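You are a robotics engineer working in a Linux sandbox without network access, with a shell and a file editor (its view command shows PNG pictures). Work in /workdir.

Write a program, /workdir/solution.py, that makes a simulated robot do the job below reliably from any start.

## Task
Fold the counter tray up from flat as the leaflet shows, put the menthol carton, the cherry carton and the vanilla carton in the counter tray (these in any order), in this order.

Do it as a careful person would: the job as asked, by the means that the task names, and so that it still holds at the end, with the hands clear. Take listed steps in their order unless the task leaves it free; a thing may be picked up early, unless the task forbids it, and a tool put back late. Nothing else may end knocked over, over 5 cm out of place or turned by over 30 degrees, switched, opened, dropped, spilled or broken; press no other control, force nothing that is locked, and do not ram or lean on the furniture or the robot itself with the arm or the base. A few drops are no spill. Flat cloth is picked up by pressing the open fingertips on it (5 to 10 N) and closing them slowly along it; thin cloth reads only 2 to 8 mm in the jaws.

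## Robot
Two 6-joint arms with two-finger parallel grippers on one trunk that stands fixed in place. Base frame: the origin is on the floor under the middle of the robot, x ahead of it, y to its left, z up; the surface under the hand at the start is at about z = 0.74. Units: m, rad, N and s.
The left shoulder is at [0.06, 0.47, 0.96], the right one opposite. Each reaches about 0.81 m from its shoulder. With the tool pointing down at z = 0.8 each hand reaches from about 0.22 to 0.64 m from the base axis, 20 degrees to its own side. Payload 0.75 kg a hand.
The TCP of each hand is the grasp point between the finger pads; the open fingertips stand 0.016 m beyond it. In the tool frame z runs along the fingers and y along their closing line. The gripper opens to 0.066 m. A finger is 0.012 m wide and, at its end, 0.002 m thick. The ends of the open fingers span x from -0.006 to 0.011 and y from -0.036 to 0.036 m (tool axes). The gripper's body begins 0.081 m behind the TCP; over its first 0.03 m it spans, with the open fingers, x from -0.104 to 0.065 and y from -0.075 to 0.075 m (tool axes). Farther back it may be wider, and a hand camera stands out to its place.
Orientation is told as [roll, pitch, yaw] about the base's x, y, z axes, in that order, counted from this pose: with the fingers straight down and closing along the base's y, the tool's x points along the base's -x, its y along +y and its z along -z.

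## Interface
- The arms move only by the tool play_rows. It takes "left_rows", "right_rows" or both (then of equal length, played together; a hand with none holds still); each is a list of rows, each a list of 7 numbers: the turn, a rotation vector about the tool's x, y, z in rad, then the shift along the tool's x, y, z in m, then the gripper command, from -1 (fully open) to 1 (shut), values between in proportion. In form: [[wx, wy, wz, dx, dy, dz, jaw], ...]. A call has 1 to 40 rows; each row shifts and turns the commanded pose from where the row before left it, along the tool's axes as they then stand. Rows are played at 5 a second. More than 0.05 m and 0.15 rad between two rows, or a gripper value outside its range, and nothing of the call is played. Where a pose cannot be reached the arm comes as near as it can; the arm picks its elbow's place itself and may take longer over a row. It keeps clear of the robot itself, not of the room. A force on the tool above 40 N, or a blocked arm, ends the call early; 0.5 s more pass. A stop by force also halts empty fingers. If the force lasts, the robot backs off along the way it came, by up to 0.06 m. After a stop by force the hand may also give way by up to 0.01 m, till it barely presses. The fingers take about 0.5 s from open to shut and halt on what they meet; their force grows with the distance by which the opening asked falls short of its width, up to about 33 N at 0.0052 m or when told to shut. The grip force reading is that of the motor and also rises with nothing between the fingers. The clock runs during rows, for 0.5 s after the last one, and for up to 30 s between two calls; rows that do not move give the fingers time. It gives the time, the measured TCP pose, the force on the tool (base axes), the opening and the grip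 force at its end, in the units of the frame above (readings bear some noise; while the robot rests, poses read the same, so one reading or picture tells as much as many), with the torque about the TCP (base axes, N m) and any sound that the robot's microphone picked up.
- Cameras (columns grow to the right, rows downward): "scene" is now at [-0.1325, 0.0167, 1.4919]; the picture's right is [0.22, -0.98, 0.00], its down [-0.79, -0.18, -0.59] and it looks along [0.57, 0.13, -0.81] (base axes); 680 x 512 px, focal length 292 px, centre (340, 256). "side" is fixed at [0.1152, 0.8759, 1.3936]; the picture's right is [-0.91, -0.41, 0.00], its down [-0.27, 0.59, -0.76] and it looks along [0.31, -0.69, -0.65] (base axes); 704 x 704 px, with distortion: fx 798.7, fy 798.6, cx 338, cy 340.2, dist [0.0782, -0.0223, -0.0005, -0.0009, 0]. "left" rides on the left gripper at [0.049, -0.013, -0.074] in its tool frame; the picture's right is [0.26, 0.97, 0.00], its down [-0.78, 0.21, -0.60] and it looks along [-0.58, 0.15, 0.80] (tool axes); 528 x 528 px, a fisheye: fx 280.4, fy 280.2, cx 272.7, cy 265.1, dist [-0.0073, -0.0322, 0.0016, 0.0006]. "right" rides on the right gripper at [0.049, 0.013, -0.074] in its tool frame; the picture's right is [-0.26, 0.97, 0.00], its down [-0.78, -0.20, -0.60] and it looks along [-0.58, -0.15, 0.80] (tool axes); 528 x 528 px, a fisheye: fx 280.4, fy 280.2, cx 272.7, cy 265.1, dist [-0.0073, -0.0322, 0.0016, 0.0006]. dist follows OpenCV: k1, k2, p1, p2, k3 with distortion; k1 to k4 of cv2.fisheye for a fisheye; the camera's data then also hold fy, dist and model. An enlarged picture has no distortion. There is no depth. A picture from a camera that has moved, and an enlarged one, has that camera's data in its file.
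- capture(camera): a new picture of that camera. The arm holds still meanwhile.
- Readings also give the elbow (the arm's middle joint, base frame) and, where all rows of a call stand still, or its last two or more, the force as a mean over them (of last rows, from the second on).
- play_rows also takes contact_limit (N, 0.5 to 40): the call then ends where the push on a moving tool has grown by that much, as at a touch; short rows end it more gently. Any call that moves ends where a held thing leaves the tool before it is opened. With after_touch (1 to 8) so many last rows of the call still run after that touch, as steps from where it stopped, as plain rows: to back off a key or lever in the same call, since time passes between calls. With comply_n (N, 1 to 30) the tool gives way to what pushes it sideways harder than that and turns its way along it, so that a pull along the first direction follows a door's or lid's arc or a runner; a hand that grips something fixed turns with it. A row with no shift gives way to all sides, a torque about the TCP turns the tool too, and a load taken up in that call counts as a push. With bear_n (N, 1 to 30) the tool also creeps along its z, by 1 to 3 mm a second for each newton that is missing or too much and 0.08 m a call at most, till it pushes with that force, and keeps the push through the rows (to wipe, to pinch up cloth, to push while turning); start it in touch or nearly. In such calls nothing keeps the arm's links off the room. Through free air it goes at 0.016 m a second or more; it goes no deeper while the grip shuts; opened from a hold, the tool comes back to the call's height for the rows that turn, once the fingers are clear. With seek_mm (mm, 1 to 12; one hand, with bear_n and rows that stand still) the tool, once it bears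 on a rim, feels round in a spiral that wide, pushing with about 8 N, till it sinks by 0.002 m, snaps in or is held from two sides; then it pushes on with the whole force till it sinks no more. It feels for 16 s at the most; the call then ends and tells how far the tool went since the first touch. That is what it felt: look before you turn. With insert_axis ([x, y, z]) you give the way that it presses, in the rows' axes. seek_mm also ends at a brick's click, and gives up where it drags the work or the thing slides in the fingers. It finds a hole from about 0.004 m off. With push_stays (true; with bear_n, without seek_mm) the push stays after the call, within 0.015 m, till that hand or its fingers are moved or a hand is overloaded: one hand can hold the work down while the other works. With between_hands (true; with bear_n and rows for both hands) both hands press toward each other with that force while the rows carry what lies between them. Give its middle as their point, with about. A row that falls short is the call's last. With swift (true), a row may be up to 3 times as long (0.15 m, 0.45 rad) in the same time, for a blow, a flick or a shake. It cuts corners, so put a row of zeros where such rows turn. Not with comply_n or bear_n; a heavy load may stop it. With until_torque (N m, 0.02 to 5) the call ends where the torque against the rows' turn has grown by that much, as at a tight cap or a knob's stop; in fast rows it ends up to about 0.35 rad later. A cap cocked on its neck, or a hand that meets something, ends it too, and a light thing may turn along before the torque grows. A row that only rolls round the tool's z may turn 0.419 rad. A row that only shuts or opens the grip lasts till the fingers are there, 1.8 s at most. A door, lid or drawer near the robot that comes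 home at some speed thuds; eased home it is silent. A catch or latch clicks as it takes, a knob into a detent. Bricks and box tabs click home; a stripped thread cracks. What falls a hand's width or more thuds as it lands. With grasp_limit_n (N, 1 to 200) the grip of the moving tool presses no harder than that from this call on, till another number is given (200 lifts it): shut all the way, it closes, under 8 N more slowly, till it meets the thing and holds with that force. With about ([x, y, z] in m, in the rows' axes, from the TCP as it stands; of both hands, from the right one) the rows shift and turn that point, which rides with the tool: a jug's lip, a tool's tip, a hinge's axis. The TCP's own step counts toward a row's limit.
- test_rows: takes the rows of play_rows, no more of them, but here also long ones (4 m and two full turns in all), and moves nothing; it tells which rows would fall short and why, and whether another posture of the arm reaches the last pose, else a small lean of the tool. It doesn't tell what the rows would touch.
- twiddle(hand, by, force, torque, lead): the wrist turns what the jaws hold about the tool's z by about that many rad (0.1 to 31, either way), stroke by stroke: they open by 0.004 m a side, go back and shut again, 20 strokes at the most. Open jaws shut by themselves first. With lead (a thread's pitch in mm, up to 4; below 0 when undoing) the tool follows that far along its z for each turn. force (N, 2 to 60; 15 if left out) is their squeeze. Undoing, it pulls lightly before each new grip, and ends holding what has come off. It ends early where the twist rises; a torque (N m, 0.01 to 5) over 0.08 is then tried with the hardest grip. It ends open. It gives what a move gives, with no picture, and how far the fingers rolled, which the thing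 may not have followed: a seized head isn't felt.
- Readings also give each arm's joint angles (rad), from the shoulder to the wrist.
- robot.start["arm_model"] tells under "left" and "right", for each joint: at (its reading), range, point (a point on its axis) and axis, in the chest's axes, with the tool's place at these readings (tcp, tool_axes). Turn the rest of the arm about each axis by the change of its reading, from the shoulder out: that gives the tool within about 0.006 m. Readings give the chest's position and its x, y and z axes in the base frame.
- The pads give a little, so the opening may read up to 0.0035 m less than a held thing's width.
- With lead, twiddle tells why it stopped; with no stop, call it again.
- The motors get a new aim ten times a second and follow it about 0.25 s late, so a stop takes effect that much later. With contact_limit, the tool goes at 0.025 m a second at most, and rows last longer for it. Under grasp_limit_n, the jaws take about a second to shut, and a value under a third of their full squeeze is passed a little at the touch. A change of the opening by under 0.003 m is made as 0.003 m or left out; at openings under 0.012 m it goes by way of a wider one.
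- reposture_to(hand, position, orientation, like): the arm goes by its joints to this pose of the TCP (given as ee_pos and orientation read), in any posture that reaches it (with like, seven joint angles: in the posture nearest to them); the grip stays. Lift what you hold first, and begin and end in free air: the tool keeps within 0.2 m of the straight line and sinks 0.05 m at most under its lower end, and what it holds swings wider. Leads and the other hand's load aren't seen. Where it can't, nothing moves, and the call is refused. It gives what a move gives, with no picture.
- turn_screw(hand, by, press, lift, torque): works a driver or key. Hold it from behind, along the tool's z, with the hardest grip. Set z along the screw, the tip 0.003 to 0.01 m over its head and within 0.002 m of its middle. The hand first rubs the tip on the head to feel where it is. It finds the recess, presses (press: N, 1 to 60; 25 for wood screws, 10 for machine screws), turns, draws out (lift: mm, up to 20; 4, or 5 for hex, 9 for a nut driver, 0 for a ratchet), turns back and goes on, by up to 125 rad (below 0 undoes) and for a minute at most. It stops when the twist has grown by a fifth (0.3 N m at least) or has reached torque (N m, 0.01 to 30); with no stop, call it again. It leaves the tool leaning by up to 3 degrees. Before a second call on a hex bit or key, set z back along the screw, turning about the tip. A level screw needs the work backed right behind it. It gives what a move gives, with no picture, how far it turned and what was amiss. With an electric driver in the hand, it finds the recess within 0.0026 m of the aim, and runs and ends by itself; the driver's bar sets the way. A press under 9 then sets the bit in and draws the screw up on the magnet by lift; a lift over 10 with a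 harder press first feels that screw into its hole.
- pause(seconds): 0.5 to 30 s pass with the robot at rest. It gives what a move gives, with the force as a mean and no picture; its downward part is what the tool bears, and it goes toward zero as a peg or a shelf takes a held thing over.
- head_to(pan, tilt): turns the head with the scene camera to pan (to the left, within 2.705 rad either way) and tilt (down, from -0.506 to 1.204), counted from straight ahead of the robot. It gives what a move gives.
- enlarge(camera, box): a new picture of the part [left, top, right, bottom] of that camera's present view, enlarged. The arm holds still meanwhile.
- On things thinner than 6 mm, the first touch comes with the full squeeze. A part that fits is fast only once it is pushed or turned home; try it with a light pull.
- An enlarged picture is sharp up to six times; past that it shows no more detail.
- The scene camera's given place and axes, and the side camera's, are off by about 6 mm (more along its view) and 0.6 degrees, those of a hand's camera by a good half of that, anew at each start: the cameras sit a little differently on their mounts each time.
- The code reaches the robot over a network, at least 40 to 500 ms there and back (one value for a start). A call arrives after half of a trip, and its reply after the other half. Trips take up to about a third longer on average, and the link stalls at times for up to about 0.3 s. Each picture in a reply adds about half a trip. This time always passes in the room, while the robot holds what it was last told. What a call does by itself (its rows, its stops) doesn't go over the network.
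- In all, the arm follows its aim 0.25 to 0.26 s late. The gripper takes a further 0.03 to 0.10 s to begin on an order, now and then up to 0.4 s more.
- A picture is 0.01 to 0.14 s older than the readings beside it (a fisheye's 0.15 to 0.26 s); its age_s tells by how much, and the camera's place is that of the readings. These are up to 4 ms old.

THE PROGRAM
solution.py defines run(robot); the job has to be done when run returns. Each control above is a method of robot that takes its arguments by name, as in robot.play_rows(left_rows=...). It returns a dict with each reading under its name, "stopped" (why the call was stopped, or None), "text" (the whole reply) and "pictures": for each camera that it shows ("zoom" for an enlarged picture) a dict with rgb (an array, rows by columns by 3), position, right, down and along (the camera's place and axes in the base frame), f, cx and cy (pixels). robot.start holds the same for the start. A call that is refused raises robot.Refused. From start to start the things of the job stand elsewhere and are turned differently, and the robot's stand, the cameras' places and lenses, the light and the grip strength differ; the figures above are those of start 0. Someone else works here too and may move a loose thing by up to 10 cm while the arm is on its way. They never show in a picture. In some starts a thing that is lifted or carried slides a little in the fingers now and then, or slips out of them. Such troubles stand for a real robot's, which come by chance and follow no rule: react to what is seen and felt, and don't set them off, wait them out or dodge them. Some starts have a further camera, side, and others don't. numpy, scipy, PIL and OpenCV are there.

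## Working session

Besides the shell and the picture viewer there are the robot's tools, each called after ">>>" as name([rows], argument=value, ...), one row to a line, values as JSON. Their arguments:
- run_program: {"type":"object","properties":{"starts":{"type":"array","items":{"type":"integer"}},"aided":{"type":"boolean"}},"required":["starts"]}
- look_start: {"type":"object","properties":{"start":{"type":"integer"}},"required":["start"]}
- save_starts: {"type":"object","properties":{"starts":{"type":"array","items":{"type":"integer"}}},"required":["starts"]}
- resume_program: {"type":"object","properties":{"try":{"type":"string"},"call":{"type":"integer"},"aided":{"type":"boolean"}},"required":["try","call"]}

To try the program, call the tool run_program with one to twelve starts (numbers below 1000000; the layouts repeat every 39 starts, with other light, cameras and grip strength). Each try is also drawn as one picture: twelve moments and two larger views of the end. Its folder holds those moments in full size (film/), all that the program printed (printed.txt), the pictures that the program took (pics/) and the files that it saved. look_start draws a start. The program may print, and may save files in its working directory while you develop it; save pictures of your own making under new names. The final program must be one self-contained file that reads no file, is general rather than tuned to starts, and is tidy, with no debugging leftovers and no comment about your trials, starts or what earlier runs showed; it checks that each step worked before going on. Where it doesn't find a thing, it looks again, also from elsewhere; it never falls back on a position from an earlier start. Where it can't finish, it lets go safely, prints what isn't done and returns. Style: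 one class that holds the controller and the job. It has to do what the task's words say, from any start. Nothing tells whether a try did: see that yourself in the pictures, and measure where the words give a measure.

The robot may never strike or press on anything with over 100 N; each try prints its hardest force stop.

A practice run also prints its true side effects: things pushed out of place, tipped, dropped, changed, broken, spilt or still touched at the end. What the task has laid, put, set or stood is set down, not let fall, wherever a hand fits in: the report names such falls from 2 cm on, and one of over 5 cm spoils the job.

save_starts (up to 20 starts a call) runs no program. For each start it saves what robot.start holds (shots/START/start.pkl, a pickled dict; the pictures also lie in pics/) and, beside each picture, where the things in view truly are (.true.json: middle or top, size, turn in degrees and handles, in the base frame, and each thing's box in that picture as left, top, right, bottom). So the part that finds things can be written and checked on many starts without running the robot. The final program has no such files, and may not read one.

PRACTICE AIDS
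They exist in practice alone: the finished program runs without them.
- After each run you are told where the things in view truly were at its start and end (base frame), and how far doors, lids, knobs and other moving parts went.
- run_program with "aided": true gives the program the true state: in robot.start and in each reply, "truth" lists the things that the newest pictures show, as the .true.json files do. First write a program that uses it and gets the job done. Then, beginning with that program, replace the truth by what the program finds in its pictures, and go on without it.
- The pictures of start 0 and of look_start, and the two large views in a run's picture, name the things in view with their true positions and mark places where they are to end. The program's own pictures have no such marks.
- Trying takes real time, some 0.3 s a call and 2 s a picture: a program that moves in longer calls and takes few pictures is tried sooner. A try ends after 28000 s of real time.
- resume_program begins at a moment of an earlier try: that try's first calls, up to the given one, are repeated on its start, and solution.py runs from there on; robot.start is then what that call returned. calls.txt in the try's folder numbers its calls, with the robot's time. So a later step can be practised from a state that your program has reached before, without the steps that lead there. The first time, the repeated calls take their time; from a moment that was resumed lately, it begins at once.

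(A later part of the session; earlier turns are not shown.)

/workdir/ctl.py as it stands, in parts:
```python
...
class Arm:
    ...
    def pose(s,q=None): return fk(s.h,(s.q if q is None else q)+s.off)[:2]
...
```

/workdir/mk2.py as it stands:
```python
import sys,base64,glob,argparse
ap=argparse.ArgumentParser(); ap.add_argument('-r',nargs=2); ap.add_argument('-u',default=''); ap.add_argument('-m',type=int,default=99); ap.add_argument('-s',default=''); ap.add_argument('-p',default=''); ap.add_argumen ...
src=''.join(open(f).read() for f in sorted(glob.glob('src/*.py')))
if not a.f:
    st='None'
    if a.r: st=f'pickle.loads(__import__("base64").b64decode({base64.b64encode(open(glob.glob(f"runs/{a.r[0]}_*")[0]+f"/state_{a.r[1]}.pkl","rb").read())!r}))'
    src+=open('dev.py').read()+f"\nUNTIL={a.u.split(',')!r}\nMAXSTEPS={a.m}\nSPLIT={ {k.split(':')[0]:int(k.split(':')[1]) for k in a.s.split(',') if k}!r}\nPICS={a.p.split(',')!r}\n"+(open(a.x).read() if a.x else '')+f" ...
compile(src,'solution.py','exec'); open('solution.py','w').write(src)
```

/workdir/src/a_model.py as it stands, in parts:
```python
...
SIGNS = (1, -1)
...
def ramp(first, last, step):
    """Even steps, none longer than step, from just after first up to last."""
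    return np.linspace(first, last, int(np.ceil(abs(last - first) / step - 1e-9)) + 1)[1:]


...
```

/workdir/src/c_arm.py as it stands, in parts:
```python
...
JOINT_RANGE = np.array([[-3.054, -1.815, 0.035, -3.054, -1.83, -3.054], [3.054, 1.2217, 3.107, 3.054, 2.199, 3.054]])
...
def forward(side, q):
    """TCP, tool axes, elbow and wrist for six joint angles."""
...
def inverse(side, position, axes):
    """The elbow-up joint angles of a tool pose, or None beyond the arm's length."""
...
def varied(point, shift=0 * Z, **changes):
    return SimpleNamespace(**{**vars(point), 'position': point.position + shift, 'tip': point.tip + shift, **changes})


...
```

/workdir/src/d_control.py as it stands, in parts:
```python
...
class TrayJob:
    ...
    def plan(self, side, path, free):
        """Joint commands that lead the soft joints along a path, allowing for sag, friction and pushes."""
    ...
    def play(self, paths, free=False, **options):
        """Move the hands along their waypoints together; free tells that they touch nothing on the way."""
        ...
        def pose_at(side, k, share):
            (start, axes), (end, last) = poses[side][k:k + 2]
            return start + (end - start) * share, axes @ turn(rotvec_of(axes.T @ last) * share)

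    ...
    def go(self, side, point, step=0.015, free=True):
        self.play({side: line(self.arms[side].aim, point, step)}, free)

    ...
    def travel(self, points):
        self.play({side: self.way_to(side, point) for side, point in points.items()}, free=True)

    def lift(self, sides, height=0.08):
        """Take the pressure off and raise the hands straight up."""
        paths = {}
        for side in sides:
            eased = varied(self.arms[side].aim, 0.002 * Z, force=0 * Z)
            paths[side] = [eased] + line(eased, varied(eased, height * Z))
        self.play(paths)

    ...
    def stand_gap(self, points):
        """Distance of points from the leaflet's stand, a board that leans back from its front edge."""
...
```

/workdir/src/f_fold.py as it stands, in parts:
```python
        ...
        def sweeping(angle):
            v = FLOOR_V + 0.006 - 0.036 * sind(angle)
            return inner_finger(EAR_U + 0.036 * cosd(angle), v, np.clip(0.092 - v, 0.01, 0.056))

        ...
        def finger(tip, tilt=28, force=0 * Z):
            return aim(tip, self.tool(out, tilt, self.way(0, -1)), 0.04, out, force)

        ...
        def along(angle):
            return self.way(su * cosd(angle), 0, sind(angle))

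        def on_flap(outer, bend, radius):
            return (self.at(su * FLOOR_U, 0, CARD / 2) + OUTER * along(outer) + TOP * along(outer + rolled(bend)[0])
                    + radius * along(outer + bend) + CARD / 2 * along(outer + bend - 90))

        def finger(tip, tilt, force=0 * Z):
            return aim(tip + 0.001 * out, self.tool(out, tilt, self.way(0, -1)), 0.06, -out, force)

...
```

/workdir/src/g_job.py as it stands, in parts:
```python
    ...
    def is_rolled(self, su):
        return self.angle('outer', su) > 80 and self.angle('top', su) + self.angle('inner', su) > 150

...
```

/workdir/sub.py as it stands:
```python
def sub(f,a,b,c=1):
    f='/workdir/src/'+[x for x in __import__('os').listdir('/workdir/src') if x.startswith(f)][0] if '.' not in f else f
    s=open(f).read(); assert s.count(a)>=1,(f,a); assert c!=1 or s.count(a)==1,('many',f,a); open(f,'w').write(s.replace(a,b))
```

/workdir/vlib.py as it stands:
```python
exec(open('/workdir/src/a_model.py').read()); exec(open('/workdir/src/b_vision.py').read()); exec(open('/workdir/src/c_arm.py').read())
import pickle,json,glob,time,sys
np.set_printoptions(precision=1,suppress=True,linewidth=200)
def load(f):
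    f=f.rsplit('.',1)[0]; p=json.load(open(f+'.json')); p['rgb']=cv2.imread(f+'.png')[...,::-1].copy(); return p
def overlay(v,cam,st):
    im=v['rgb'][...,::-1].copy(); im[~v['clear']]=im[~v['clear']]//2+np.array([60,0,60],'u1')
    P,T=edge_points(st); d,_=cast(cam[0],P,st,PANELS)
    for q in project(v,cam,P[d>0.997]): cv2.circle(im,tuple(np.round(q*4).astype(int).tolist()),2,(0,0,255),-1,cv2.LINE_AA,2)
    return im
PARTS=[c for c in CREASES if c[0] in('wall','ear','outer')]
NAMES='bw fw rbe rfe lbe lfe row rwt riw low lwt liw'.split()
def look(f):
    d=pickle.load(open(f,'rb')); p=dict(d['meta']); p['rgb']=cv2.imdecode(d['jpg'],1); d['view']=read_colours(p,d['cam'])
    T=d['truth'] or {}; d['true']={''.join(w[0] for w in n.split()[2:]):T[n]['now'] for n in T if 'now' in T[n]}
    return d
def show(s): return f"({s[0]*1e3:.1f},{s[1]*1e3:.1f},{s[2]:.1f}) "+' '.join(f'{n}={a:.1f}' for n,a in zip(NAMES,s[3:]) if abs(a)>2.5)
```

```bash
cd /workdir; cat src/g_job.py src/h_main.py; cat sm.py lg.sh seg.sh t7.py
```

```text
    # -- The cartons ----------------------------------------------------------------------------

    def in_the_way(self, pose):
        """Whether a carton at this pose would meet the tray on its way to the bench, or the hands at work there."""
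        zones = [(at, size) for at in np.linspace(self.tray[:3], self.bench, 6) for size in ((0.24, 0.075), (0.18, 0.125))]
        zones += [(np.r_[at[:2], self.tray[2]], size) for at, size in zones]
        zones += [(self.bench, (0.275, 0.07)), (self.bench, (0.2, 0.15))]
        corners = carton_corners(pose)
        corners = np.vstack([corners, corners.mean(0)])
        return any((np.abs(local(at, corners)[:, :2]) < size).all(1).any() for at, size in zones)

    def spare_places(self, name):
        """Free places on the table for a carton, the nearest and handiest first."""
        pose = self.cartons[name]
        others = [other for key, other in self.cartons.items() if key != name]
        places = [np.array([x, y, 0]) for x in np.arange(0.29, 0.56, 0.04) for y in np.arange(-0.51, 0.52, 0.03)]
        places.sort(key=lambda at: np.linalg.norm(at[:2] - pose[:2]) + 0.5 * abs(at[0] - 0.4))
        return (at for at in places
                if self.on_table(at, 0.06) and all(np.linalg.norm(at[:2] - other[:2]) > 0.11 for other in others)
                and not any(self.in_the_way(at + [dx, dy, 0]) for dx in (-0.02, 0.02) for dy in (-0.025, 0.025)))

    def grip_on(self, pose, grip, gap, height=0.):
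        """The waypoint for a carton at this pose; grip is the hand's turn, pitch and roll against the carton."""
        half_turn, pitch, roll = grip
        axes = spin(Z, pose[2] + half_turn) @ spin(Y, pitch) @ spin(X, roll) @ DOWN
        return aim(lying(pose)[0] + Z * (height + GRIP_HEIGHT), axes, gap)

    def plan_move(self, name, places, height, sides=SIGNS):
        """A hand, a grip and a place with which a carton can be taken and set down, or None."""
        pose = self.cartons[name]
        gap = 0.056 if self.slot_of(pose) is not None else OPEN
        rolls = (0,) if height else (0, 10, -10, 20, -20)
        grips = sorted(itertools.product((0, 180), (0, 12, -12, 24, -24, 36, -36), rolls),
                       key=lambda grip: abs(grip[1]) + 2 * abs(grip[2]))

        def suits(side, at, grip, gap, height):
            return all(self.is_clear(side, self.grip_on(at, grip, gap, height + up), name) for up in (0, 0.045, 0.09))

        takes = [(side, grip) for grip in grips for side in sorted(sides, key=lambda side: -side * pose[1])
                 if suits(side, pose, grip, gap, 0)][:12]
        for at, (side, grip) in itertools.product(places, takes):
            for turned in (0, 180):
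                goal = at + [0, 0, turned - grip[0]]
                if suits(side, goal, grip, 0.052, height):
                    return side, grip, goal, gap
        return None

    def carry_path(self, side, name, end):
        """From where the hand holds a carton to a waypoint, as low as the tray and the other cartons allow."""
        path = swing(side, self.arms[side].aim, end)
        path = [point for a, b in zip([self.arms[side].aim] + path, path) for point in line(a, b, 0.02)]
        heights = []
        for point in path:
            near_tray = (np.abs(local(self.tray, point.tip)[:2]) < (0.2 if 'folded' in self.done else 0.31, 0.145)).all()
            near_carton = any(np.linalg.norm(pose[:2] - point.tip[:2]) < 0.12 for key, pose in self.cartons.items() if key != name)
            heights.append(0.075 if near_tray and 'squared' in self.done else 0.062 if near_carton else 0.018)
        base = TABLE + GRIP_HEIGHT
        path = [varied(point, Z * (base + height - point.tip[2])) for point, height in zip(path, heights)]
        return line(self.arms[side].aim, path[0]) + [p for a, b in zip(path, path[1:]) for p in line(a, b, 0.025)]

    def move_carton(self, name, side, grip, goal, gap, height):
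        """Take a carton, checking by the hand's camera that it is still there, and set it down gently at goal."""
        pose, arm = self.cartons[name], self.arms[side]
        floor = CARD if self.slot_of(pose) is not None else 0
        self.travel({side: self.grip_on(pose, grip, gap, 0.075)})
        self.anchor(side)
        seen = find_carton(*self.hand_view(side), table_grid(pose[:2], (0.16, 0.16), 0.001), name, lambda _: True)
        if seen is None or np.linalg.norm(seen[:2] - pose[:2]) > 0.025:
            raise RuntimeError(f'the {name} carton is not where it was')
        seen[2] = pose[2] + (seen[2] - pose[2] + 90) % 180 - 90
        self.go(side, self.grip_on(seen, grip, gap, 0.04))
        self.go(side, self.grip_on(seen, grip, gap, floor), 0.012)
        self.play({side: [varied(arm.aim, gap=SHUT)] * 3}, grasp_limit_n=GRIP_FORCE)
        arm.grips = 'carton'
        self.check_hold(side, name)
        taken = self.here(side).tip[2] - arm.aim.tip[2]
        self.play({side: self.carry_path(side, name, self.grip_on(goal, grip, SHUT, height))}, free=True)
        self.check_hold(side, name)
        if height:
            before = self.tray
            self.follow_tray(within=0.03)
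            goal = np.r_[self.at(*local(before, lying(goal)[0]))[:2], goal[2] + self.tray[2] - before[2]]
            self.go(side, self.grip_on(goal, grip, SHUT, 0.07))
        self.go(side, self.grip_on(goal, grip, SHUT, height + taken + 0.012), 0.012)
        self.go(side, self.grip_on(goal, grip, SHUT, height + taken - 0.002), 0.004, free=False)
        self.let_go(side)
        self.cartons[name] = goal

    def check_hold(self, side, name):
        if not CARTON[1] - 0.007 < self.arms[side].gap < CARTON[1] + 0.008:
            raise RuntimeError(f'the {name} carton is not held well')

    def let_go(self, side):
        arm = self.arms[side]
        self.play({side: [varied(arm.aim, gap=min(arm.gap + 0.008, OPEN), force=0 * Z)] * 3}, grasp_limit_n=200)
        arm.grips = None
        self.lift([side], 0.07)

    def slot_of(self, pose):
        """Which third of the folded tray a carton stands in, or None if it is not in the tray."""
        if 'folded' not in self.done:
            return None
        u, v, _ = local(self.tray, lying(pose)[0])
        return int(np.clip(round(u / SLOT_PITCH), -1, 1)) if abs(u) < 0.1 and abs(v) < 0.05 else None

    def slot_pose(self, slot):
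        return np.r_[self.at(slot * SLOT_PITCH, 0, 0)[:2], self.tray[2] - 90]

    def put_aside(self, name):
        move = self.plan_move(name, itertools.islice(self.spare_places(name), 30), 0)
        if move is None:
            raise RuntimeError(f'the {name} carton cannot be moved')
        self.move_carton(name, *move, 0)

    def put_in(self, name):
        """Put a carton into a free third of the tray, or else make the move that prepares for that."""
        taken = {self.slot_of(pose): key for key, pose in self.cartons.items() if key != name}
        free = [slot for slot in sorted((1, 0, -1), key=lambda slot: -slot * self.cartons[name][1]) if slot not in taken]
        move = self.plan_move(name, [self.slot_pose(slot) for slot in free], CARD)
        if move is None and 0 in taken:
            name, move = taken[0], self.plan_move(taken[0], [self.slot_pose(slot) for slot in free], CARD)
        if move is None:
            return self.drag_tray() if self.off_bench() and self.tries[self.put_in, name] % 2 else self.put_aside(name)
        return self.move_carton(name, *move, CARD)

    def seek_carton(self, name):
        """Look for a carton that the head does not see with the hands' cameras, from above."""
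        for side, y in itertools.product(SIGNS, (0.12, 0.4)):
            self.travel({side: aim(np.array([0.33, side * y, TABLE + 0.25]), spin(Y, 15) @ DOWN, OPEN)})
            pose = find_carton(*self.hand_view(side), table_grid((0.5, side * y), (0.3, 0.3), 0.002), name, lambda _: True)
            self.park()
            if pose is not None:
                self.cartons[name] = pose
                return self.put_in(name) if self.slot_of(pose) is None else self.done.add(('found', name))
        raise RuntimeError(f'the {name} carton was not found')

    # -- The job --------------------------------------------------------------------------------

    def is_rolled(self, su):
        return self.angle('outer', su) > 80 and self.angle('top', su) + self.angle('inner', su) > 150

    def folding_step(self):
        """The leaflet's next step for the tray as it is now: long walls, ears, then each end."""
        if self.angle('wall', 1) < 12 and self.angle('wall', -1) < 4:
            return self.crack,
        if self.angle('wall', 1) < 12:
            return self.raise_near_wall,
        for sv in (-1, 1):
            if self.angle('wall', sv) < 45:
                return self.scoop_wall, sv
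        for sv in (-1, 1):
            if self.angle('wall', sv) > 88:
                self.done.add(('creased', sv))
            if ('creased', sv) not in self.done:
                return self.crease_wall, sv
        for su, sv in itertools.product(SIGNS, SIGNS):
            if self.angle('outer', su) < 15 and self.angle('ear', su, sv) < 75:
                return self.fold_ear, su, sv
        for su in SIGNS:
            if self.is_rolled(su):
                if ('seated', su) not in self.done:
                    return self.seat_end, su
                continue
            self.done.discard(('seated', su))
            if self.angle('outer', su) < 15:
                return self.raise_end, su
            for sv in SIGNS:
                if abs(self.angle('wall', sv) - UPRIGHT) > 2 and self.tries[self.set_wall, sv] < 3:
                    return self.set_wall, sv
            return self.roll_end, su
        return None

    def next_step(self):
        """What to do next, as a method and its arguments, or None when the job is done."""
        if 'rough' not in self.done:
            return self.calibrate, 'rough', 4
        if self.bench is None:
            self.bench = self.choose_bench()
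        if all(self.is_rolled(su) and ('seated', su) in self.done for su in SIGNS):
            self.done.add('folded')
        if 'folded' not in self.done:
            for name, pose in self.cartons.items():
                if name not in self.unseen and self.in_the_way(pose):
                    return self.put_aside, name
            if self.off_bench():
                return self.drag_tray,
            if 'squared' not in self.done:
                return self.calibrate, 'squared', len(VIEWS)
            return self.folding_step()
        for name in CARTON_COLOURS:
            if name in self.unseen and ('found', name) not in self.done:
                return self.seek_carton, name
            if self.slot_of(self.cartons[name]) is None:
                return self.put_in, name
        return None

    def recover(self):
        """Set down or let go of what the hands hold, and raise them."""
        for side, arm in self.arms.items():
            if arm.grips == 'carton' and arm.gap > 0.03:
                with suppress(RuntimeError):
                    self.go(side, varied(arm.aim, Z * (TABLE + CARD + GRIP_HEIGHT - arm.aim.tip[2])), 0.008, free=False)
            if arm.grips:
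                with suppress(RuntimeError):
                    self.let_go(side)
        for side, arm in self.arms.items():
            if arm.aim.tip[2] < TABLE + 0.09:
                with suppress(RuntimeError):
                    self.lift([side])

    def attempt(self, step, *arguments):
        """Try a step, and tell whether it went through."""
        self.heard = ''
        try:
            step(*arguments)
        except RuntimeError as trouble:
            print(f'{step.__name__}: {trouble}')
            self.recover()
            return False
        return True

    def run(self):
        """Look and take the next step, till nothing is left to do or one step has been tried too often."""
        self.wake()
        while any(self.attempt(self.survey) for _ in range(4)):
            step = self.next_step()
            if step is None:
                return
            self.tries[step] += 1
            if self.tries[step] > MOST_TRIES:
                break
            self.attempt(*step)
        missing = [f'putting in the {name} carton' for name in CARTON_COLOURS
                   if name not in self.cartons or self.slot_of(self.cartons[name]) is None]
        print('Not done:', ', '.join(['folding the tray'] * ('folded' not in self.done) + missing))
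def run(robot):
    TrayJob(robot).run()
import sys,glob,re
runs=sorted(glob.glob('/workdir/runs/*'))
sel=runs[-int(sys.argv[1]):] if len(sys.argv)==2 and len(sys.argv[1])<3 else [r for a in sys.argv[1:] for r in runs if r.split('/')[-1].startswith(a)]
for r in sel:
    try: L=open(r+'/log.txt').read().split('\n')
    except Exception:
        print(r[14:],'printed:',open(r+'/printed.txt').read()[-600:]); continue
    o=[]; mark=0; worst=0
    for l in L:
        if l.startswith('MARK'): mark=l.split()[1]
        elif l.startswith('STEP'):
            last=l; m=re.search(r'real=\d+ (.*)',l)[1]; m=re.sub(r"[()' ]",'',m).rstrip(',').replace('_wall','').replace('fold_','').replace('_end','').replace('calibrate,','')
            o.append(f'{m}@{mark}')
        elif l.startswith('   >>'):
            if 'click' in l: o.append('['+l.split('heard: ')[-1].replace('click','c').replace(', ','')+']')
            else: o.append('[!'+l[6:110]+']')
        elif l and not l.startswith(' '): o.append('\n   ERR '+l[:170]+'\n  ')
    print(r[14:],re.search(r't=\d+ real=\d+',last)[0],' '.join(o))
#!/bin/bash
cat $(./lastrun.sh ${1:-1} | head -1)/log.txt | grep -v 'press<\|^  look.*True\|travel<' | sed -E 's/ [lr][bf]e=8[0-9](\.[0-9])?//g' | cut -c1-200
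#!/bin/bash
# seg.sh RUN FROM_MARK TO_MARK
sed -n "/^MARK $2\$/,/^MARK $3\$/p" runs/$1*/log.txt | grep -v 'travel<\|^MARK' | grep -v "${4:-press<hold\|^  look.*True}" | sed -E 's/ [lr][bf]e=(8[0-9]|90)(\.[0-9])?//g' | cut -c1-175
from vlib import *
for r in ['075_start33','076_start33','078_start24','078_start26']:
    last={}
    for f in sorted(glob.glob(f'runs/{r}/look_*.pkl'),key=lambda f:int(f.split('_')[-1][:-4])):
        d=pickle.load(open(f,'rb')); T=d['truth']; t={''.join(w[0] for w in n.split()[2:]):T[n]['now'] for n in T if 'now' in T[n]}
        for e in 'rl':
            o,a,b=(t.get(e+k,0) for k in ('ow','wt','iw'))
            if a>30 and np.abs(np.array([o,a,b])-last.get(e,0)).max()>0.35:
                last[e]=np.array([o,a,b])
                print(r[:11],f.split('_')[-1][:-4],e,o,a,b,'sum %.1f'%(o+a+b),'tab u %.2f z %.2f'%(115.9+53*cosd(o)+6.7*cosd(o+a)+53.4*cosd(o+a+b),1+53*sind(o)+6.7*sind(o+a)+53.4*sind(o+a+b)),'walls',t['bw'],t['fw'])
```

```bash
cd /workdir; python3 t7.py; ./seg.sh 078_start24 374 420 | head -70
```

```text
075_start33 380 r 89.6 76.3 102.7 sum 268.6 tab u 108.47 z 2.25 walls 87.5 87.1
075_start33 392 r 89.4 90.3 89.0 sum 268.7 tab u 108.54 z 0.65 walls 88.0 87.9
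076_start33 392 r 89.4 90.3 89.0 sum 268.7 tab u 108.54 z 0.65 walls 88.0 87.9
076_start33 430 l 89.6 76.4 102.6 sum 268.6 tab u 108.46 z 2.24 walls 89.0 88.1
076_start33 443 l 89.5 91.3 87.9 sum 268.7 tab u 108.45 z 0.52 walls 89.3 89.3
078_start24 398 l 89.8 69.6 108.8 sum 268.2 tab u 108.14 z 2.98 walls 87.5 87.9
078_start24 411 l 89.7 69.9 108.2 sum 267.8 tab u 107.85 z 2.97 walls 87.5 87.9
078_start24 429 l 89.7 69.9 107.8 sum 267.4 tab u 107.48 z 2.99 walls 87.5 87.4
078_start24 443 l 89.6 69.9 106.4 sum 265.9 tab u 106.18 z 3.08 walls 87.5 88.4
078_start24 461 r 89.8 69.6 108.9 sum 268.3 tab u 108.23 z 2.98 walls 87.4 88.3
078_start24 461 l 89.6 69.9 106.0 sum 265.5 tab u 105.80 z 3.11 walls 87.4 88.3
078_start24 474 r 89.8 69.9 108.4 sum 268.1 tab u 108.03 z 2.95 walls 87.4 88.3
078_start24 487 r 89.7 69.9 108.0 sum 267.6 tab u 107.66 z 2.98 walls 87.4 88.3
078_start24 487 l 51.5 53.2 63.3 sum 168.0 tab u 94.96 z 60.06 walls 87.4 88.3
078_start24 504 l 51.2 69.8 0.7 sum 121.7 tab u 117.60 z 93.48 walls 87.4 88.3
078_start24 521 r 89.7 69.9 107.3 sum 266.9 tab u 107.01 z 3.01 walls 87.3 88.2
078_start24 521 l 51.2 71.9 -0.8 sum 122.3 tab u 116.92 z 93.05 walls 87.3 88.2
078_start24 539 r 89.7 69.9 106.9 sum 266.5 tab u 106.64 z 3.03 walls 87.3 88.1
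078_start24 539 l 51.2 73.5 -1.0 sum 123.7 tab u 115.67 z 92.24 walls 87.3 88.1
078_start24 556 l 51.2 76.1 -1.7 sum 125.6 tab u 113.96 z 91.05 walls 87.3 88.1
078_start24 568 r 89.6 69.9 106.5 sum 266.0 tab u 106.27 z 3.08 walls 87.3 88.1
078_start24 568 l 50.0 75.9 -1.7 sum 124.2 tab u 116.02 z 91.19 walls 87.3 88.1
078_start24 619 r 89.6 69.9 106.1 sum 265.6 tab u 105.90 z 3.10 walls 87.3 88.1
078_start26 452 r 89.8 69.6 108.7 sum 268.1 tab u 108.04 z 2.99 walls 88.3 87.8
078_start26 464 r 89.7 69.9 108.3 sum 267.9 tab u 107.94 z 2.97 walls 88.3 87.8
078_start26 477 r 89.7 70.0 107.9 sum 267.6 tab u 107.66 z 2.97 walls 88.3 87.8
078_start26 496 r 89.6 69.9 106.4 sum 265.9 tab u 106.18 z 3.08 walls 88.3 87.7
078_start26 514 r 89.6 69.9 106.0 sum 265.5 tab u 105.80 z 3.11 walls 88.3 87.7
078_start26 514 l 89.6 76.4 102.6 sum 268.6 tab u 108.46 z 2.24 walls 88.3 87.7
078_start26 526 l 89.4 90.6 88.7 sum 268.7 tab u 108.54 z 0.61 walls 88.3 87.7
078_start26 544 r 51.5 55.3 63.3 sum 170.1 tab u 94.35 z 58.07 walls 88.3 87.8
 LOOK 379 True (385.0,-13.9,86.7) bw=87.9 fw=88.6 row=35.8 rwt=2.7 riw=2.7 | true (378,-19,87,t0) bw=88 fw=89 low=38
STEP 379 t=854 real=429 ('roll_end', 1)
  389 go<roll_end l@[208,0,50] e[ 0.9  0.4 -1.3] F[-6,3,3] g60 
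  390 roll_end<attempt l@[92,0,13] e[ 1.3 -0.9  4.2] F[7,-10,-2] g60 (377,-20,87,t0) bw=88 fw=88 liw=58 low=90 lwt=99
  391 roll_end<attempt l@[110,0,23] e[ 1.2 -0.7 -2.8] F[9,-31,-18] g63 r@[-15,-1,5] e[-0.5 -0.5 -0.2] F[5,23,27] g0 (376,-20,87,t0) bw=88 fw=88 liw=111 low=90 lwt=69
  392 roll_end<attempt l@[99,-1,20] e[-0.   0.7 -0.4] F[-7,8,2] g60 r@[-15,-1,5] e[-1.4 -2.5 -0.5] F[1,-2,11] g0 (376,-20,87,t0) bw=88 fw=88 liw=109 low=90 lwt=70
  393 lift<roll_end l@[99,-1,102] e[-0.5 -0.6  0.6] F[-1,2,-6] g60 r@[-15,-1,87] e[-1.2  0.9 -1.1] F[-1,1,-6] g0 (376,-19,87,t0) bw=88 fw=88 liw=109 low=90 lwt=70
 LOOK 398 True (383.0,-14.3,87.0) bw=87.1 fw=88.6 row=88.9 rwt=90.9 riw=78.4 | true (376,-19,87,t0) bw=88 fw=88 liw=109 low=90 lwt=70
STEP 398 t=904 real=454 ('seat_end', 1)
  401 press<seat_end l@[110,0,67] e[ 0.3  1.4 -0.9] F[1,-2,3] g20 
  402 press<seat_end l@[110,0,58] e[0.6 1.1 1.6] F[2,-2,8] g20 (376,-20,87,t0) bw=88 fw=88 liw=109 low=90 lwt=70
  403 press<seat_end l@[111,0,60] e[ 0.   0.3 -0.3] F[6,-7,18] g20 (376,-20,87,t0) bw=88 fw=88 liw=108 low=90 lwt=70
  404 press<seat_end l@[111,0,60] e[-0.   0.3 -0.2] F[2,-2,19] g20 (376,-20,87,t0) bw=88 fw=88 liw=108 low=90 lwt=70
  405 press<seat_end l@[111,0,60] e[-0.   0.4 -0.3] F[6,-7,23] g20 (376,-20,87,t0) bw=88 fw=88 liw=108 low=90 lwt=70
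  406 lift<seat_end l@[111,0,112] e[-0.5 -0.   0.6] F[0,1,-5] g20 (375,-19,87,t0) bw=88 fw=88 liw=108 low=90 lwt=70
 LOOK 411 True (382.6,-13.5,87.2) bw=87.1 fw=88.5 row=88.9 rwt=90.9 riw=78.4 | true (375,-19,87,t0) bw=88 fw=88 liw=108 low=90 lwt=70
STEP 411 t=934 real=468 ('seat_end', 1)
  414 press<seat_end l@[110,0,67] e[-0.1  0.3  0.2] F[2,-2,3] g20 
  415 press<seat_end l@[110,0,58] e[0.2 0.7 1.6] F[2,-2,10] g19 (375,-19,87,t0) bw=88 fw=88 liw=108 low=90 lwt=70
  416 press<seat_end l@[111,0,60] e[ 0.1  0.1 -0.2] F[5,-6,20] g19 (375,-19,87,t0) bw=88 fw=88 liw=108 low=90 lwt=70
  417 press<seat_end l@[111,0,60] e[ 0.1  0.2 -0.2] F[2,-2,20] g19 (375,-19,87,t0) bw=88 fw=88 liw=108 low=90 lwt=70
  418 press<seat_end l@[111,0,60] e[ 0.2  0.1 -0.2] F[6,-6,24] g19 (375,-19,87,t0) bw=88 fw=88 liw=108 low=90 lwt=70
  419 lift<seat_end l@[111,0,112] e[0.9 0.9 1. ] F[-1,0,-5] g20 (375,-18,87,t0) bw=88 fw=88 liw=108 low=90 lwt=70
 LOOK 424 True (382.6,-13.1,87.3) bw=87.0 fw=88.6 row=88.9 rwt=91.0 riw=78.4 | true (375,-18,87,t0) bw=88 fw=88 liw=108 low=90 lwt=70
STEP 424 t=962 real=479 ('raise_end', -1)
  427 go<grip_wall l@[30,64,22] e[-0.7  2.2 -1.5] F[-4,8,3] g45 
  428 grip_wall<raise_end l@[30,64,20] e[ 2.6 -0.4 -0.3] F[-2,3,3] g2 (378,-18,87,t1) bw=88 fw=88 liw=108 low=90 lwt=70
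  430 raise_end<attempt l@[30,54,52] e[ 0.2  0.6 -1.5] F[-7,8,0] g2 (381,-17,87,t15) bw=88 fw=87 liw=108 low=90 lwt=70
  432 go<raise_end r@[-240,15,6] e[-0.2 -0.8  0. ] F[-4,-2,6] g40 
  433 go<raise_end r@[-219,15,6] e[-1.  -2.1 -1.7] F[-5,-4,4] g39 
  434 raise_end<attempt r@[-215,15,14] e[-0.4  0.4 -0.2] F[-2,-3,-6] g40 l@[30,64,20] e[ 0.7  1.3 -0.3] F[3,0,15] g2 (379,-15,88,t2) bw=88 fw=89 liw=107 low=90 lwt=70 riw=4 ro
  435 raise_end<attempt r@[-197,7,46] e[-1.5  3.2  0.5] F[0,1,2] g39 (379,-15,88,t0) bw=88 fw=87 liw=107 low=90 lwt=70 row=38
  436 go<raise_end r@[-246,8,95] e[-0.1  1.6 -0.6] F[6,3,-5] g39 
  437 release_wall<raise_end l@[30,63,20] e[-0.5  1.5 -0.4] F[-2,2,-4] g45 (378,-16,88,t0) bw=88 fw=88 liw=106 low=90 lwt=70 row=38
  438 lift<release_wall l@[30,63,102] e[1.1 1.6 0.8] F[-1,1,-5] g45 (378,-16,88,t0) bw=88 fw=88 liw=106 low=90 lwt=70 row=38
 LOOK 443 True (385.0,-10.4,87.7) bw=87.5 fw=88.6 row=89.1 rwt=91.2 riw=78.4 low=37.0 liw=2.6 | true (378,-16,88,t0) bw=88 fw=88 liw=106 low=90 lwt=70 row=38
STEP 443 t=1006 real=502 ('roll_end', -1)
  452 go<roll_end r@[-208,0,50] e[0.4 0.2 1.4] F[-6,-2,5] g59 
  453 roll_end<attempt r@[-92,0,13] e[0.6 1.3 1.7] F[5,9,0] g60 (378,-16,88,t0) bw=88 fw=88 liw=106 low=90 lwt=70 riw=58 row=90 rwt=99
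  454 roll_end<attempt r@[-110,0,23] e[ 0.3  1.  -5.8] F[4,26,-19] g63 l@[15,-1,7] e[ 0.5  0.9 -0.8] F[1,-19,24] g0 (378,-16,88,t0) bw=87 fw=88 liw=106 low=90 lwt=70 riw=111 r
  455 roll_end<attempt r@[-99,0,17] e[-0.3 -0.9 -1.9] F[-6,-7,2] g60 l@[15,-1,7] e[-0.1  2.6 -0.3] F[2,-2,9] g0 (377,-17,87,t0) bw=87 fw=88 liw=106 low=90 lwt=70 riw=109 row=9
  456 lift<roll_end l@[15,-1,89] e[ 0.1 -0.8  1.6] F[-2,1,-5] g0 r@[-99,0,99] e[-1.   1.1 -1.7] F[0,-1,-5] g60 (377,-17,87,t0) bw=87 fw=88 liw=106 low=90 lwt=70 riw=109 row=90
 LOOK 461 True (384.7,-11.3,87.4) bw=87.5 fw=88.6 row=89.1 rwt=93.6 riw=79.2 low=90.4 lwt=89.9 liw=78.0 | true (377,-17,87,t0) bw=87 fw=88 liw=106 low=90 lwt=70 riw=109 row=90
STEP 461 t=1056 real=528 ('seat_end', -1)
  464 press<seat_end r@[-110,0,67] e[ 0.5  0.5 -0.2] F[0,1,3] g20 
  465 press<seat_end r@[-110,0,58] e[-0.3  0.2  0.1] F[1,1,5] g20 (377,-17,87,t0) bw=87 fw=88 liw=106 low=90 lwt=70 riw=109 row=90 rwt=70
  466 press<seat_end r@[-110,0,58] e[ 0.2 -0.1 -0.1] F[2,2,20] g20 (377,-17,87,t0) bw=87 fw=88 liw=106 low=90 lwt=70 riw=108 row=90 rwt=70
  467 press<seat_end r@[-110,0,58] e[ 0.2 -0.2 -0.1] F[-1,-2,18] g20 (377,-17,87,t0) bw=87 fw=88 liw=106 low=90 lwt=70 riw=108 row=90 rwt=70
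  468 press<seat_end r@[-110,0,58] e[ 0.3 -0.2 -0.2] F[4,4,27] g20 (377,-17,87,t0) bw=87 fw=88 liw=106 low=90 lwt=70 riw=108 row=90 rwt=70
  469 lift<seat_end r@[-110,0,110] e[0.  0.1 0.4] F[0,1,-5] g20 (377,-17,87,t0) bw=87 fw=88 liw=106 low=90 lwt=70 riw=108 row=90 rwt=70
 LOOK 474 True (384.6,-10.4,87.3) bw=87.5 fw=88.6 row=90.8 rwt=90.7 riw=78.3 low=88.6 lwt=90.1 liw=78.1 | true (377,-17,87,t0) bw=87 fw=88 liw=106 low=90 lwt=70 riw=108 row=90
STEP 474 t=1085 real=540 ('seat_end', -1)
  477 press<seat_end r@[-110,0,67] e[ 0.7 -0.2  0.6] F[1,1,3] g20 
  478 press<seat_end r@[-110,0,58] e[ 0.2  0.4 -0. ] F[2,0,4] g20 (377,-17,87,t0) bw=87 fw=88 liw=106 low=90 lwt=70 riw=108 row=90 rwt=70
  479 press<seat_end r@[-110,0,58] e[ 0.2 -0.1 -0.1] F[2,1,19] g20 (377,-17,87,t0) bw=87 fw=88 liw=106 low=90 lwt=70 riw=108 row=90 rwt=70
  480 press<seat_end r@[-110,0,58] e[ 0.2 -0.1 -0.1] F[-1,-2,19] g20 (377,-17,87,t0) bw=87 fw=88 liw=106 low=90 lwt=70 riw=108 row=90 rwt=70
  481 press<seat_end r@[-110,0,58] e[ 0.3 -0.2 -0.2] F[5,4,25] g20 (377,-17,87,t0) bw=87 fw=88 liw=105 low=90 lwt=70 riw=108 row=90 rwt=70
  482 lift<seat_end r@[-110,0,110] e[-1.2  0.7 -0.1] F[0,0,-5] g20 (377,-18,87,t0) bw=87 fw=88 liw=63 low=52 lwt=70 riw=108 row=90 rwt=70
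 LOOK 487 True (384.1,-12.4,87.3) bw=87.5 fw=88.5 row=50.5 rwt=91.2 riw=19.3 low=90.2 lwt=89.8 liw=78.0 | true (377,-18,87,t0) bw=87 fw=88 liw=63 low=52 lwt=53 riw=108 row=90 
STEP 487 t=1113 real=553 ('roll_end', 1)
  496 go<roll_end l@[208,0,50] e[-0.2  0.6 -0.2] F[-5,3,3] g60 
   >> stopped in row 18 (left hand): the force on the tool passed its limit at 40 N (the readings are from after the stop); the commanded pose is now the measured one
  497 roll_end<attempt l@[106,-6,64] e[0. 0. 0.] F[3,0,6] g60 (378,-22,86,t0) bw=87 fw=88 lbe=103 lfe=104 liw=-16 low=53 lwt=125 riw=108 row=90 rwt=70
roll_end: the move was stopped (stopped in row 18 (left hand): the force on the tool passed its limit at 40 N (the readings are from after the stop); the commanded pose is now
  498 lift<recover l@[106,-6,146] e[-2.   1.3 -2.2] F[-2,1,-5] g60 (378,-22,86,t0) bw=87 fw=88 low=53 lwt=70 riw=108 row=90 rwt=70
  499 lift<recover r@[-19,-2,86] e[-0.9  0.2 -3.7] F[0,1,-5] g0 (378,-22,86,t0) bw=87 fw=88 low=53 lwt=70 riw=108 row=90 rwt=70
 LOOK 504 True (385.5,-15.9,86.0) bw=87.5 fw=88.4 row=50.6 rwt=57.4 riw=17.0 low=89.7 lwt=89.6 liw=77.8 | true (378,-22,86,t0) bw=87 fw=88 low=51 lwt=70 riw=108 row=90 rwt=70
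STEP 504 t=1155 real=572 ('roll_end', 1)
  513 go<roll_end l@[208,0,50] e[-0.9  0.5  0.8] F[-7,4,4] g60 
   >> stopped in row 18 (left hand): the force on the tool passed its limit at 40 N (the readings are from after the stop); the commanded pose is now the measured one
```

```bash
cd /workdir; cp -r src src_078; sed -i 's|glob.glob(f"runs/{a.r\[0\]}_\*")|glob.glob(f"runs/{a.r[0]}*")|' mk2.py
cat > ed1.py <<'EOF'
from sub import sub
# fix 2
sub('c_', """    return q is not None and q[4] > 0.15 and (q > JOINT_RANGE[0] + 0.06).all() and (q < JOINT_RANGE[1] - 0.06).all()
""", """    if q is None or q[2] < 0.45 or q[4] < 0.15:
        return False
    return (q > JOINT_RANGE[0] + 0.06).all() and (q < JOINT_RANGE[1] - 0.06).all()
""")
sub('d_', """        poses = {side: [forward(side, q)[:2] for q in self.plan(side, path, free)] for side, path in paths.items()}
""", """        commands = {side: self.plan(side, path, free) for side, path in paths.items()}
        poses = {side: [forward(side, q)[:2] for q in commands[side]] for side in paths}
""")
sub('d_', """                self.arms[side].command = inverse(side, *pose_at(side, *batch[-1][::2]))
                self.arms[side].aim = paths[side][batch[-1][0]]
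""", """                k = batch[-1][0]
                self.arms[side].command, self.arms[side].aim = commands[side][k + 1], paths[side][k]
""")
# fix 3
sub('f_', """            far = origin + np.array([(u, -0.115, 0) for u in (-0.15, -0.05, 0.05, 0.15)]) @ axes.T
            near = origin + np.array([(u, 0.115, 0) for u in (-0.12, 0.12)]) @ axes.T
""", """            far = origin + np.array([(u, -0.115, 0) for u in np.linspace(-0.165, 0.165, 12)]) @ axes.T
            near = origin + np.array([(u, 0.115, 0) for u in (-0.06, 0.06)]) @ axes.T
""")
sub('f_', """            return (abs(pose[0] - 0.39) + abs(pose[1]) / 2 + abs(pose[2] - 90) / 1000
                    + 3 * max(0.05 - self.stand_gap(far).min(), 0) + 4 * max(0.265 - near[:, 0].min(), 0)
""", """            gap = self.stand_gap(far).min()
            return (abs(pose[0] - 0.39) + abs(pose[1]) / 2 + abs(pose[2] - 90) / 1000
                    + 2 * max(0.05 - gap, 0) + 20 * max(0.02 - gap, 0) + 4 * max(0.265 - near[:, 0].min(), 0)
""")
sub('f_', """        return np.array(min(itertools.product(np.arange(0.37, 0.431, 0.005), np.arange(-0.04, 0.041, 0.02),
                                              range(78, 103, 4)), key=cost))
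""", """        poses = itertools.product(np.arange(0.35, 0.431, 0.005), np.arange(-0.06, 0.061, 0.02), range(74, 107, 4))
        return np.array(min(poses, key=cost))
""")
# fix 1
sub('f_', '''        """Roll an end flap over the ears, and push its inner wall home with a finger that slides upward on it."""
''', '''        """Roll an end flap over the ears, and push its inner wall home with the inner finger."""
''')
sub('f_', """        first = finger(on_flap(32, 0, 0.035) + 0.01 * out, 32)
        self.travel({side: varied(first, 0.05 * Z + 0.02 * out)})
        self.go(side, first)
        self.play({side: [finger(on_flap(outer, 0, 0.033), 35) for outer in ramp(30, 90, 8)] + [
            finger(on_flap(90, bend, np.interp(bend, [90, 150], [0.033, 0.045])),
                   np.interp(bend, [0, 90, 120, 150], [35, 30, 15, 5]), 3 * along(180 + bend))
            for bend in (*ramp(0, 120, 10), *ramp(120, 158, 6.5))]})
        pushes = np.repeat([min(3 + 3.5 * k, 16) for k in range(1, 9)], 3)
        start = on_flap(90, 158, 0.045)
""", """        start = on_flap(90, 158, 0.045)
        if self.is_rolled(su):
            self.travel({side: finger(start + 0.07 * Z, 5)})
            self.go(side, finger(start, 5))
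        else:
            first = finger(on_flap(32, 0, 0.035) + 0.01 * out, 32)
            self.travel({side: varied(first, 0.05 * Z + 0.02 * out)})
            self.go(side, first)
            self.play({side: [finger(on_flap(outer, 0, 0.033), 35) for outer in ramp(30, 90, 8)] + [
                finger(on_flap(90, bend, np.interp(bend, [90, 150], [0.033, 0.045])),
                       np.interp(bend, [0, 90, 120, 150], [35, 30, 15, 5]), 3 * along(180 + bend))
                for bend in (*ramp(0, 120, 10), *ramp(120, 158, 6.5))]})
        # Sliding upward, the finger lifts the tabs over the floor; drawn down again, it sinks them into their slots.
        pushes = np.repeat([min(3 + 3.5 * k, 16) for k in range(1, 9)], 3)
""")
sub('f_', """        self.play({side: [varied(home, force=push * out) for push in (12, 8, 4, 2)]
                   + [varied(home, -back * out) for back in (0.002, 0.005, 0.01)],
                   -side: [brace(0.8 * push * out) for push in (12, 8, 4, 2, 0)]})
        self.lift(SIGNS)
""", """        pushes = (14, 12, 10, 10, 8, 6, 4, 2, 0)
        self.play({side: [varied(home, -Z * min(0.0008 * k, 0.004), force=push * (out - Z * min(0.25 * k, 0.5)))
                          for k, push in enumerate(pushes)]
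                   + [varied(home, -back * out - 0.004 * Z) for back in (0.002, 0.005, 0.01)],
                   -side: [brace(0.8 * push * out) for push in pushes]})
        self.lift(SIGNS)
        self.done.add(('pushed', su))
""")
sub('f_', """        if 'click' in self.heard or self.tries[self.seat_end, su] > 1:
            self.done.add(('seated', su))
""", """        self.done.discard(('pushed', su))
        if 'click' in self.heard or self.tries[self.seat_end, su] > 3:
            self.done.add(('seated', su))
            self.heard = ''
""")
sub('g_', """                if ('seated', su) not in self.done:
                    return self.seat_end, su
""", """                if ('seated', su) not in self.done:
                    return self.seat_end if ('pushed', su) in self.done else self.roll_end, su
""")
sub('g_', """        self.heard = ''
        try:
""", """        try:
""")
sub('f_', "[varied(sweeping(a)) for a in", "[sweeping(a) for a in")
EOF
python3 ed1.py && python3 mk2.py -r 078_start24 374 -s roll_end:3 -u put_in; grep -h 'heard' runs/07*/log.txt | sort | uniq -c; grep -n 'MARK\|STEP' runs/078_start24/log.txt | sed -n '30,50p'
```

```text
      3    >> heard: click, click
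230:STEP 283 t=626 real=316 ('fold_ear', 1, -1)
247:MARK 300
249:STEP 305 t=678 real=341 ('fold_ear', -1, 1)
265:MARK 322
267:STEP 327 t=730 real=370 ('fold_ear', -1, -1)
284:MARK 344
286:STEP 349 t=782 real=395 ('raise_end', 1)
301:MARK 363
303:STEP 368 t=827 real=418 ('set_wall', -1)
309:MARK 374
311:STEP 379 t=854 real=429 ('roll_end', 1)
324:MARK 393
326:STEP 398 t=904 real=454 ('seat_end', 1)
334:MARK 406
336:STEP 411 t=934 real=468 ('seat_end', 1)
344:MARK 419
346:STEP 424 t=962 real=479 ('raise_end', -1)
361:MARK 438
363:STEP 443 t=1006 real=502 ('roll_end', -1)
375:MARK 456
377:STEP 461 t=1056 real=528 ('seat_end', -1)
```

>>> resume_program(try="078_start24", call=374, aided=true)

```text
start 24: the program ran to its end; ended at 1091 s after 120 calls; force stops 0; side effects: none; picture: runs/079_start24/film.png
truly, at the start (base frame, m): counter tray middle [0.356, -0.016, 0.741], turned -141.0 degrees; menthol carton middle [0.508, 0.364, 0.762], turned -9.0 degrees; counter tray inside top [0.359, -0.019, 0.743], turned -141.0 degrees; cherry carton middle [0.429, -0.262, 0.762], turned 85.0 degrees; vanilla carton middle [0.303, -0.272, 0.762], turned 174.0 degrees; counter tray front wall middle [0.301, 0.053, 0.741], turned to 0.0 degrees (shut 90.0, open 0.0); counter tray left front ear middle [0.411, 0.139, 0.741], turned to 0.0 degrees (shut 90.0, open 0.0); counter tray right back ear middle [0.301, -0.17, 0.741], turned to 0.0 degrees (shut 90.0, open 0.0); counter tray left outer wall middle [0.467, 0.073, 0.741], turned to 0.0 degrees (shut 90.0, open 0.0); counter tray left wall top middle [0.491, 0.092, 0.741], turned to 0.0 degrees (shut 90.0, open 0.0); counter tray back wall middle [0.411, -0.084, 0.741], turned to 0.0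 degrees (shut 90.0, open 0.0); counter tray left inner wall middle [0.514, 0.11, 0.741], turned to 0.0 degrees (shut 90.0, open 0.0); counter tray left back ear middle [0.519, 0.004, 0.741], turned to 0.0 degrees (shut 90.0, open 0.0); counter tray right front ear middle [0.193, -0.035, 0.741], turned to 0.0 degrees (shut 90.0, open 0.0); counter tray right outer wall middle [0.245, -0.105, 0.741], turned to 0.0 degrees (shut 90.0, open 0.0); counter tray right wall top middle [0.221, -0.123, 0.741], turned to 0.0 degrees (shut 90.0, open 0.0)
truly, at the end (base frame, m): counter tray middle [0.378, -0.021, 0.741], turned -93.0 degrees; menthol carton middle [0.508, 0.364, 0.762], turned -9.0 degrees; counter tray inside top [0.382, -0.021, 0.743], turned -93.0 degrees; cherry carton middle [0.403, -0.336, 0.762], turned 0.0 degrees; vanilla carton middle [0.286, -0.334, 0.762], turned -179.0 degrees; counter tray right wall top middle [0.373, -0.134, 0.795], turned to 89.3 degrees (shut 90.0, open 0.0); counter tray right outer wall middle [0.372, -0.137, 0.768], turned to 89.5 degrees (shut 90.0, open 0.0); counter tray right back ear middle [0.407, -0.135, 0.767], turned to 89.5 degrees (shut 90.0, open 0.0); counter tray right front ear middle [0.338, -0.132, 0.767], turned to 89.5 degrees (shut 90.0, open 0.0); counter tray right inner wall middle [0.373, -0.13, 0.769], turned to 89.9 degrees (shut 90.0, open 0.0); counter tray left wall top middle [0.384, 0.091, 0.795], turned to 89.3 degrees (shut 90.0, open 0.0); counter tray left outer wall middle [0.384, 0.095, 0.768], turned to 89.5 degrees (shut 90.0, open 0.0); counter tray left front ear middle [0.349, 0.093, 0.767], turned to 89.5 degrees (shut 90.0, open 0.0); counter tray left inner wall middle [0.384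, 0.088, 0.769], turned to 89.9 degrees (shut 90.0, open 0.0); counter tray left back ear middle [0.419, 0.089, 0.767], turned to 89.5 degrees (shut 90.0, open 0.0)
truly, parts that move: counter tray front wall turns from 90 (shut) to 0 (open) degrees: 0 at the start, 0 to 154.9 on the way, 89.4 at the end; counter tray left front ear turns from 90 (shut) to 0 (open) degrees: 0 at the start, -57 to 161.4 on the way, 89.5 at the end; counter tray right back ear turns from 90 (shut) to 0 (open) degrees: 0 at the start, -40.7 to 168.6 on the way, 89.5 at the end; counter tray left outer wall turns from 90 (shut) to 0 (open) degrees: 0 at the start, -2.2 to 90.5 on the way, 89.5 at the end; counter tray left wall top turns from 90 (shut) to 0 (open) degrees: 0 at the start, -0.8 to 99.8 on the way, 89.3 at the end; counter tray back wall turns from 90 (shut) to 0 (open) degrees: 0 at the start, 0 to 149.9 on the way, 89.3 at the end; counter tray left inner wall turns from 90 (shut) to 0 (open) degrees: 0 at the start, -0.4 to 110.9 on the way, 89.9 at the end; counter tray left back ear turns from 90 (shut) to 0 (open) degrees: 0 at the start, -40.7 to 167.9 on the way, 89.5 at the end
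```

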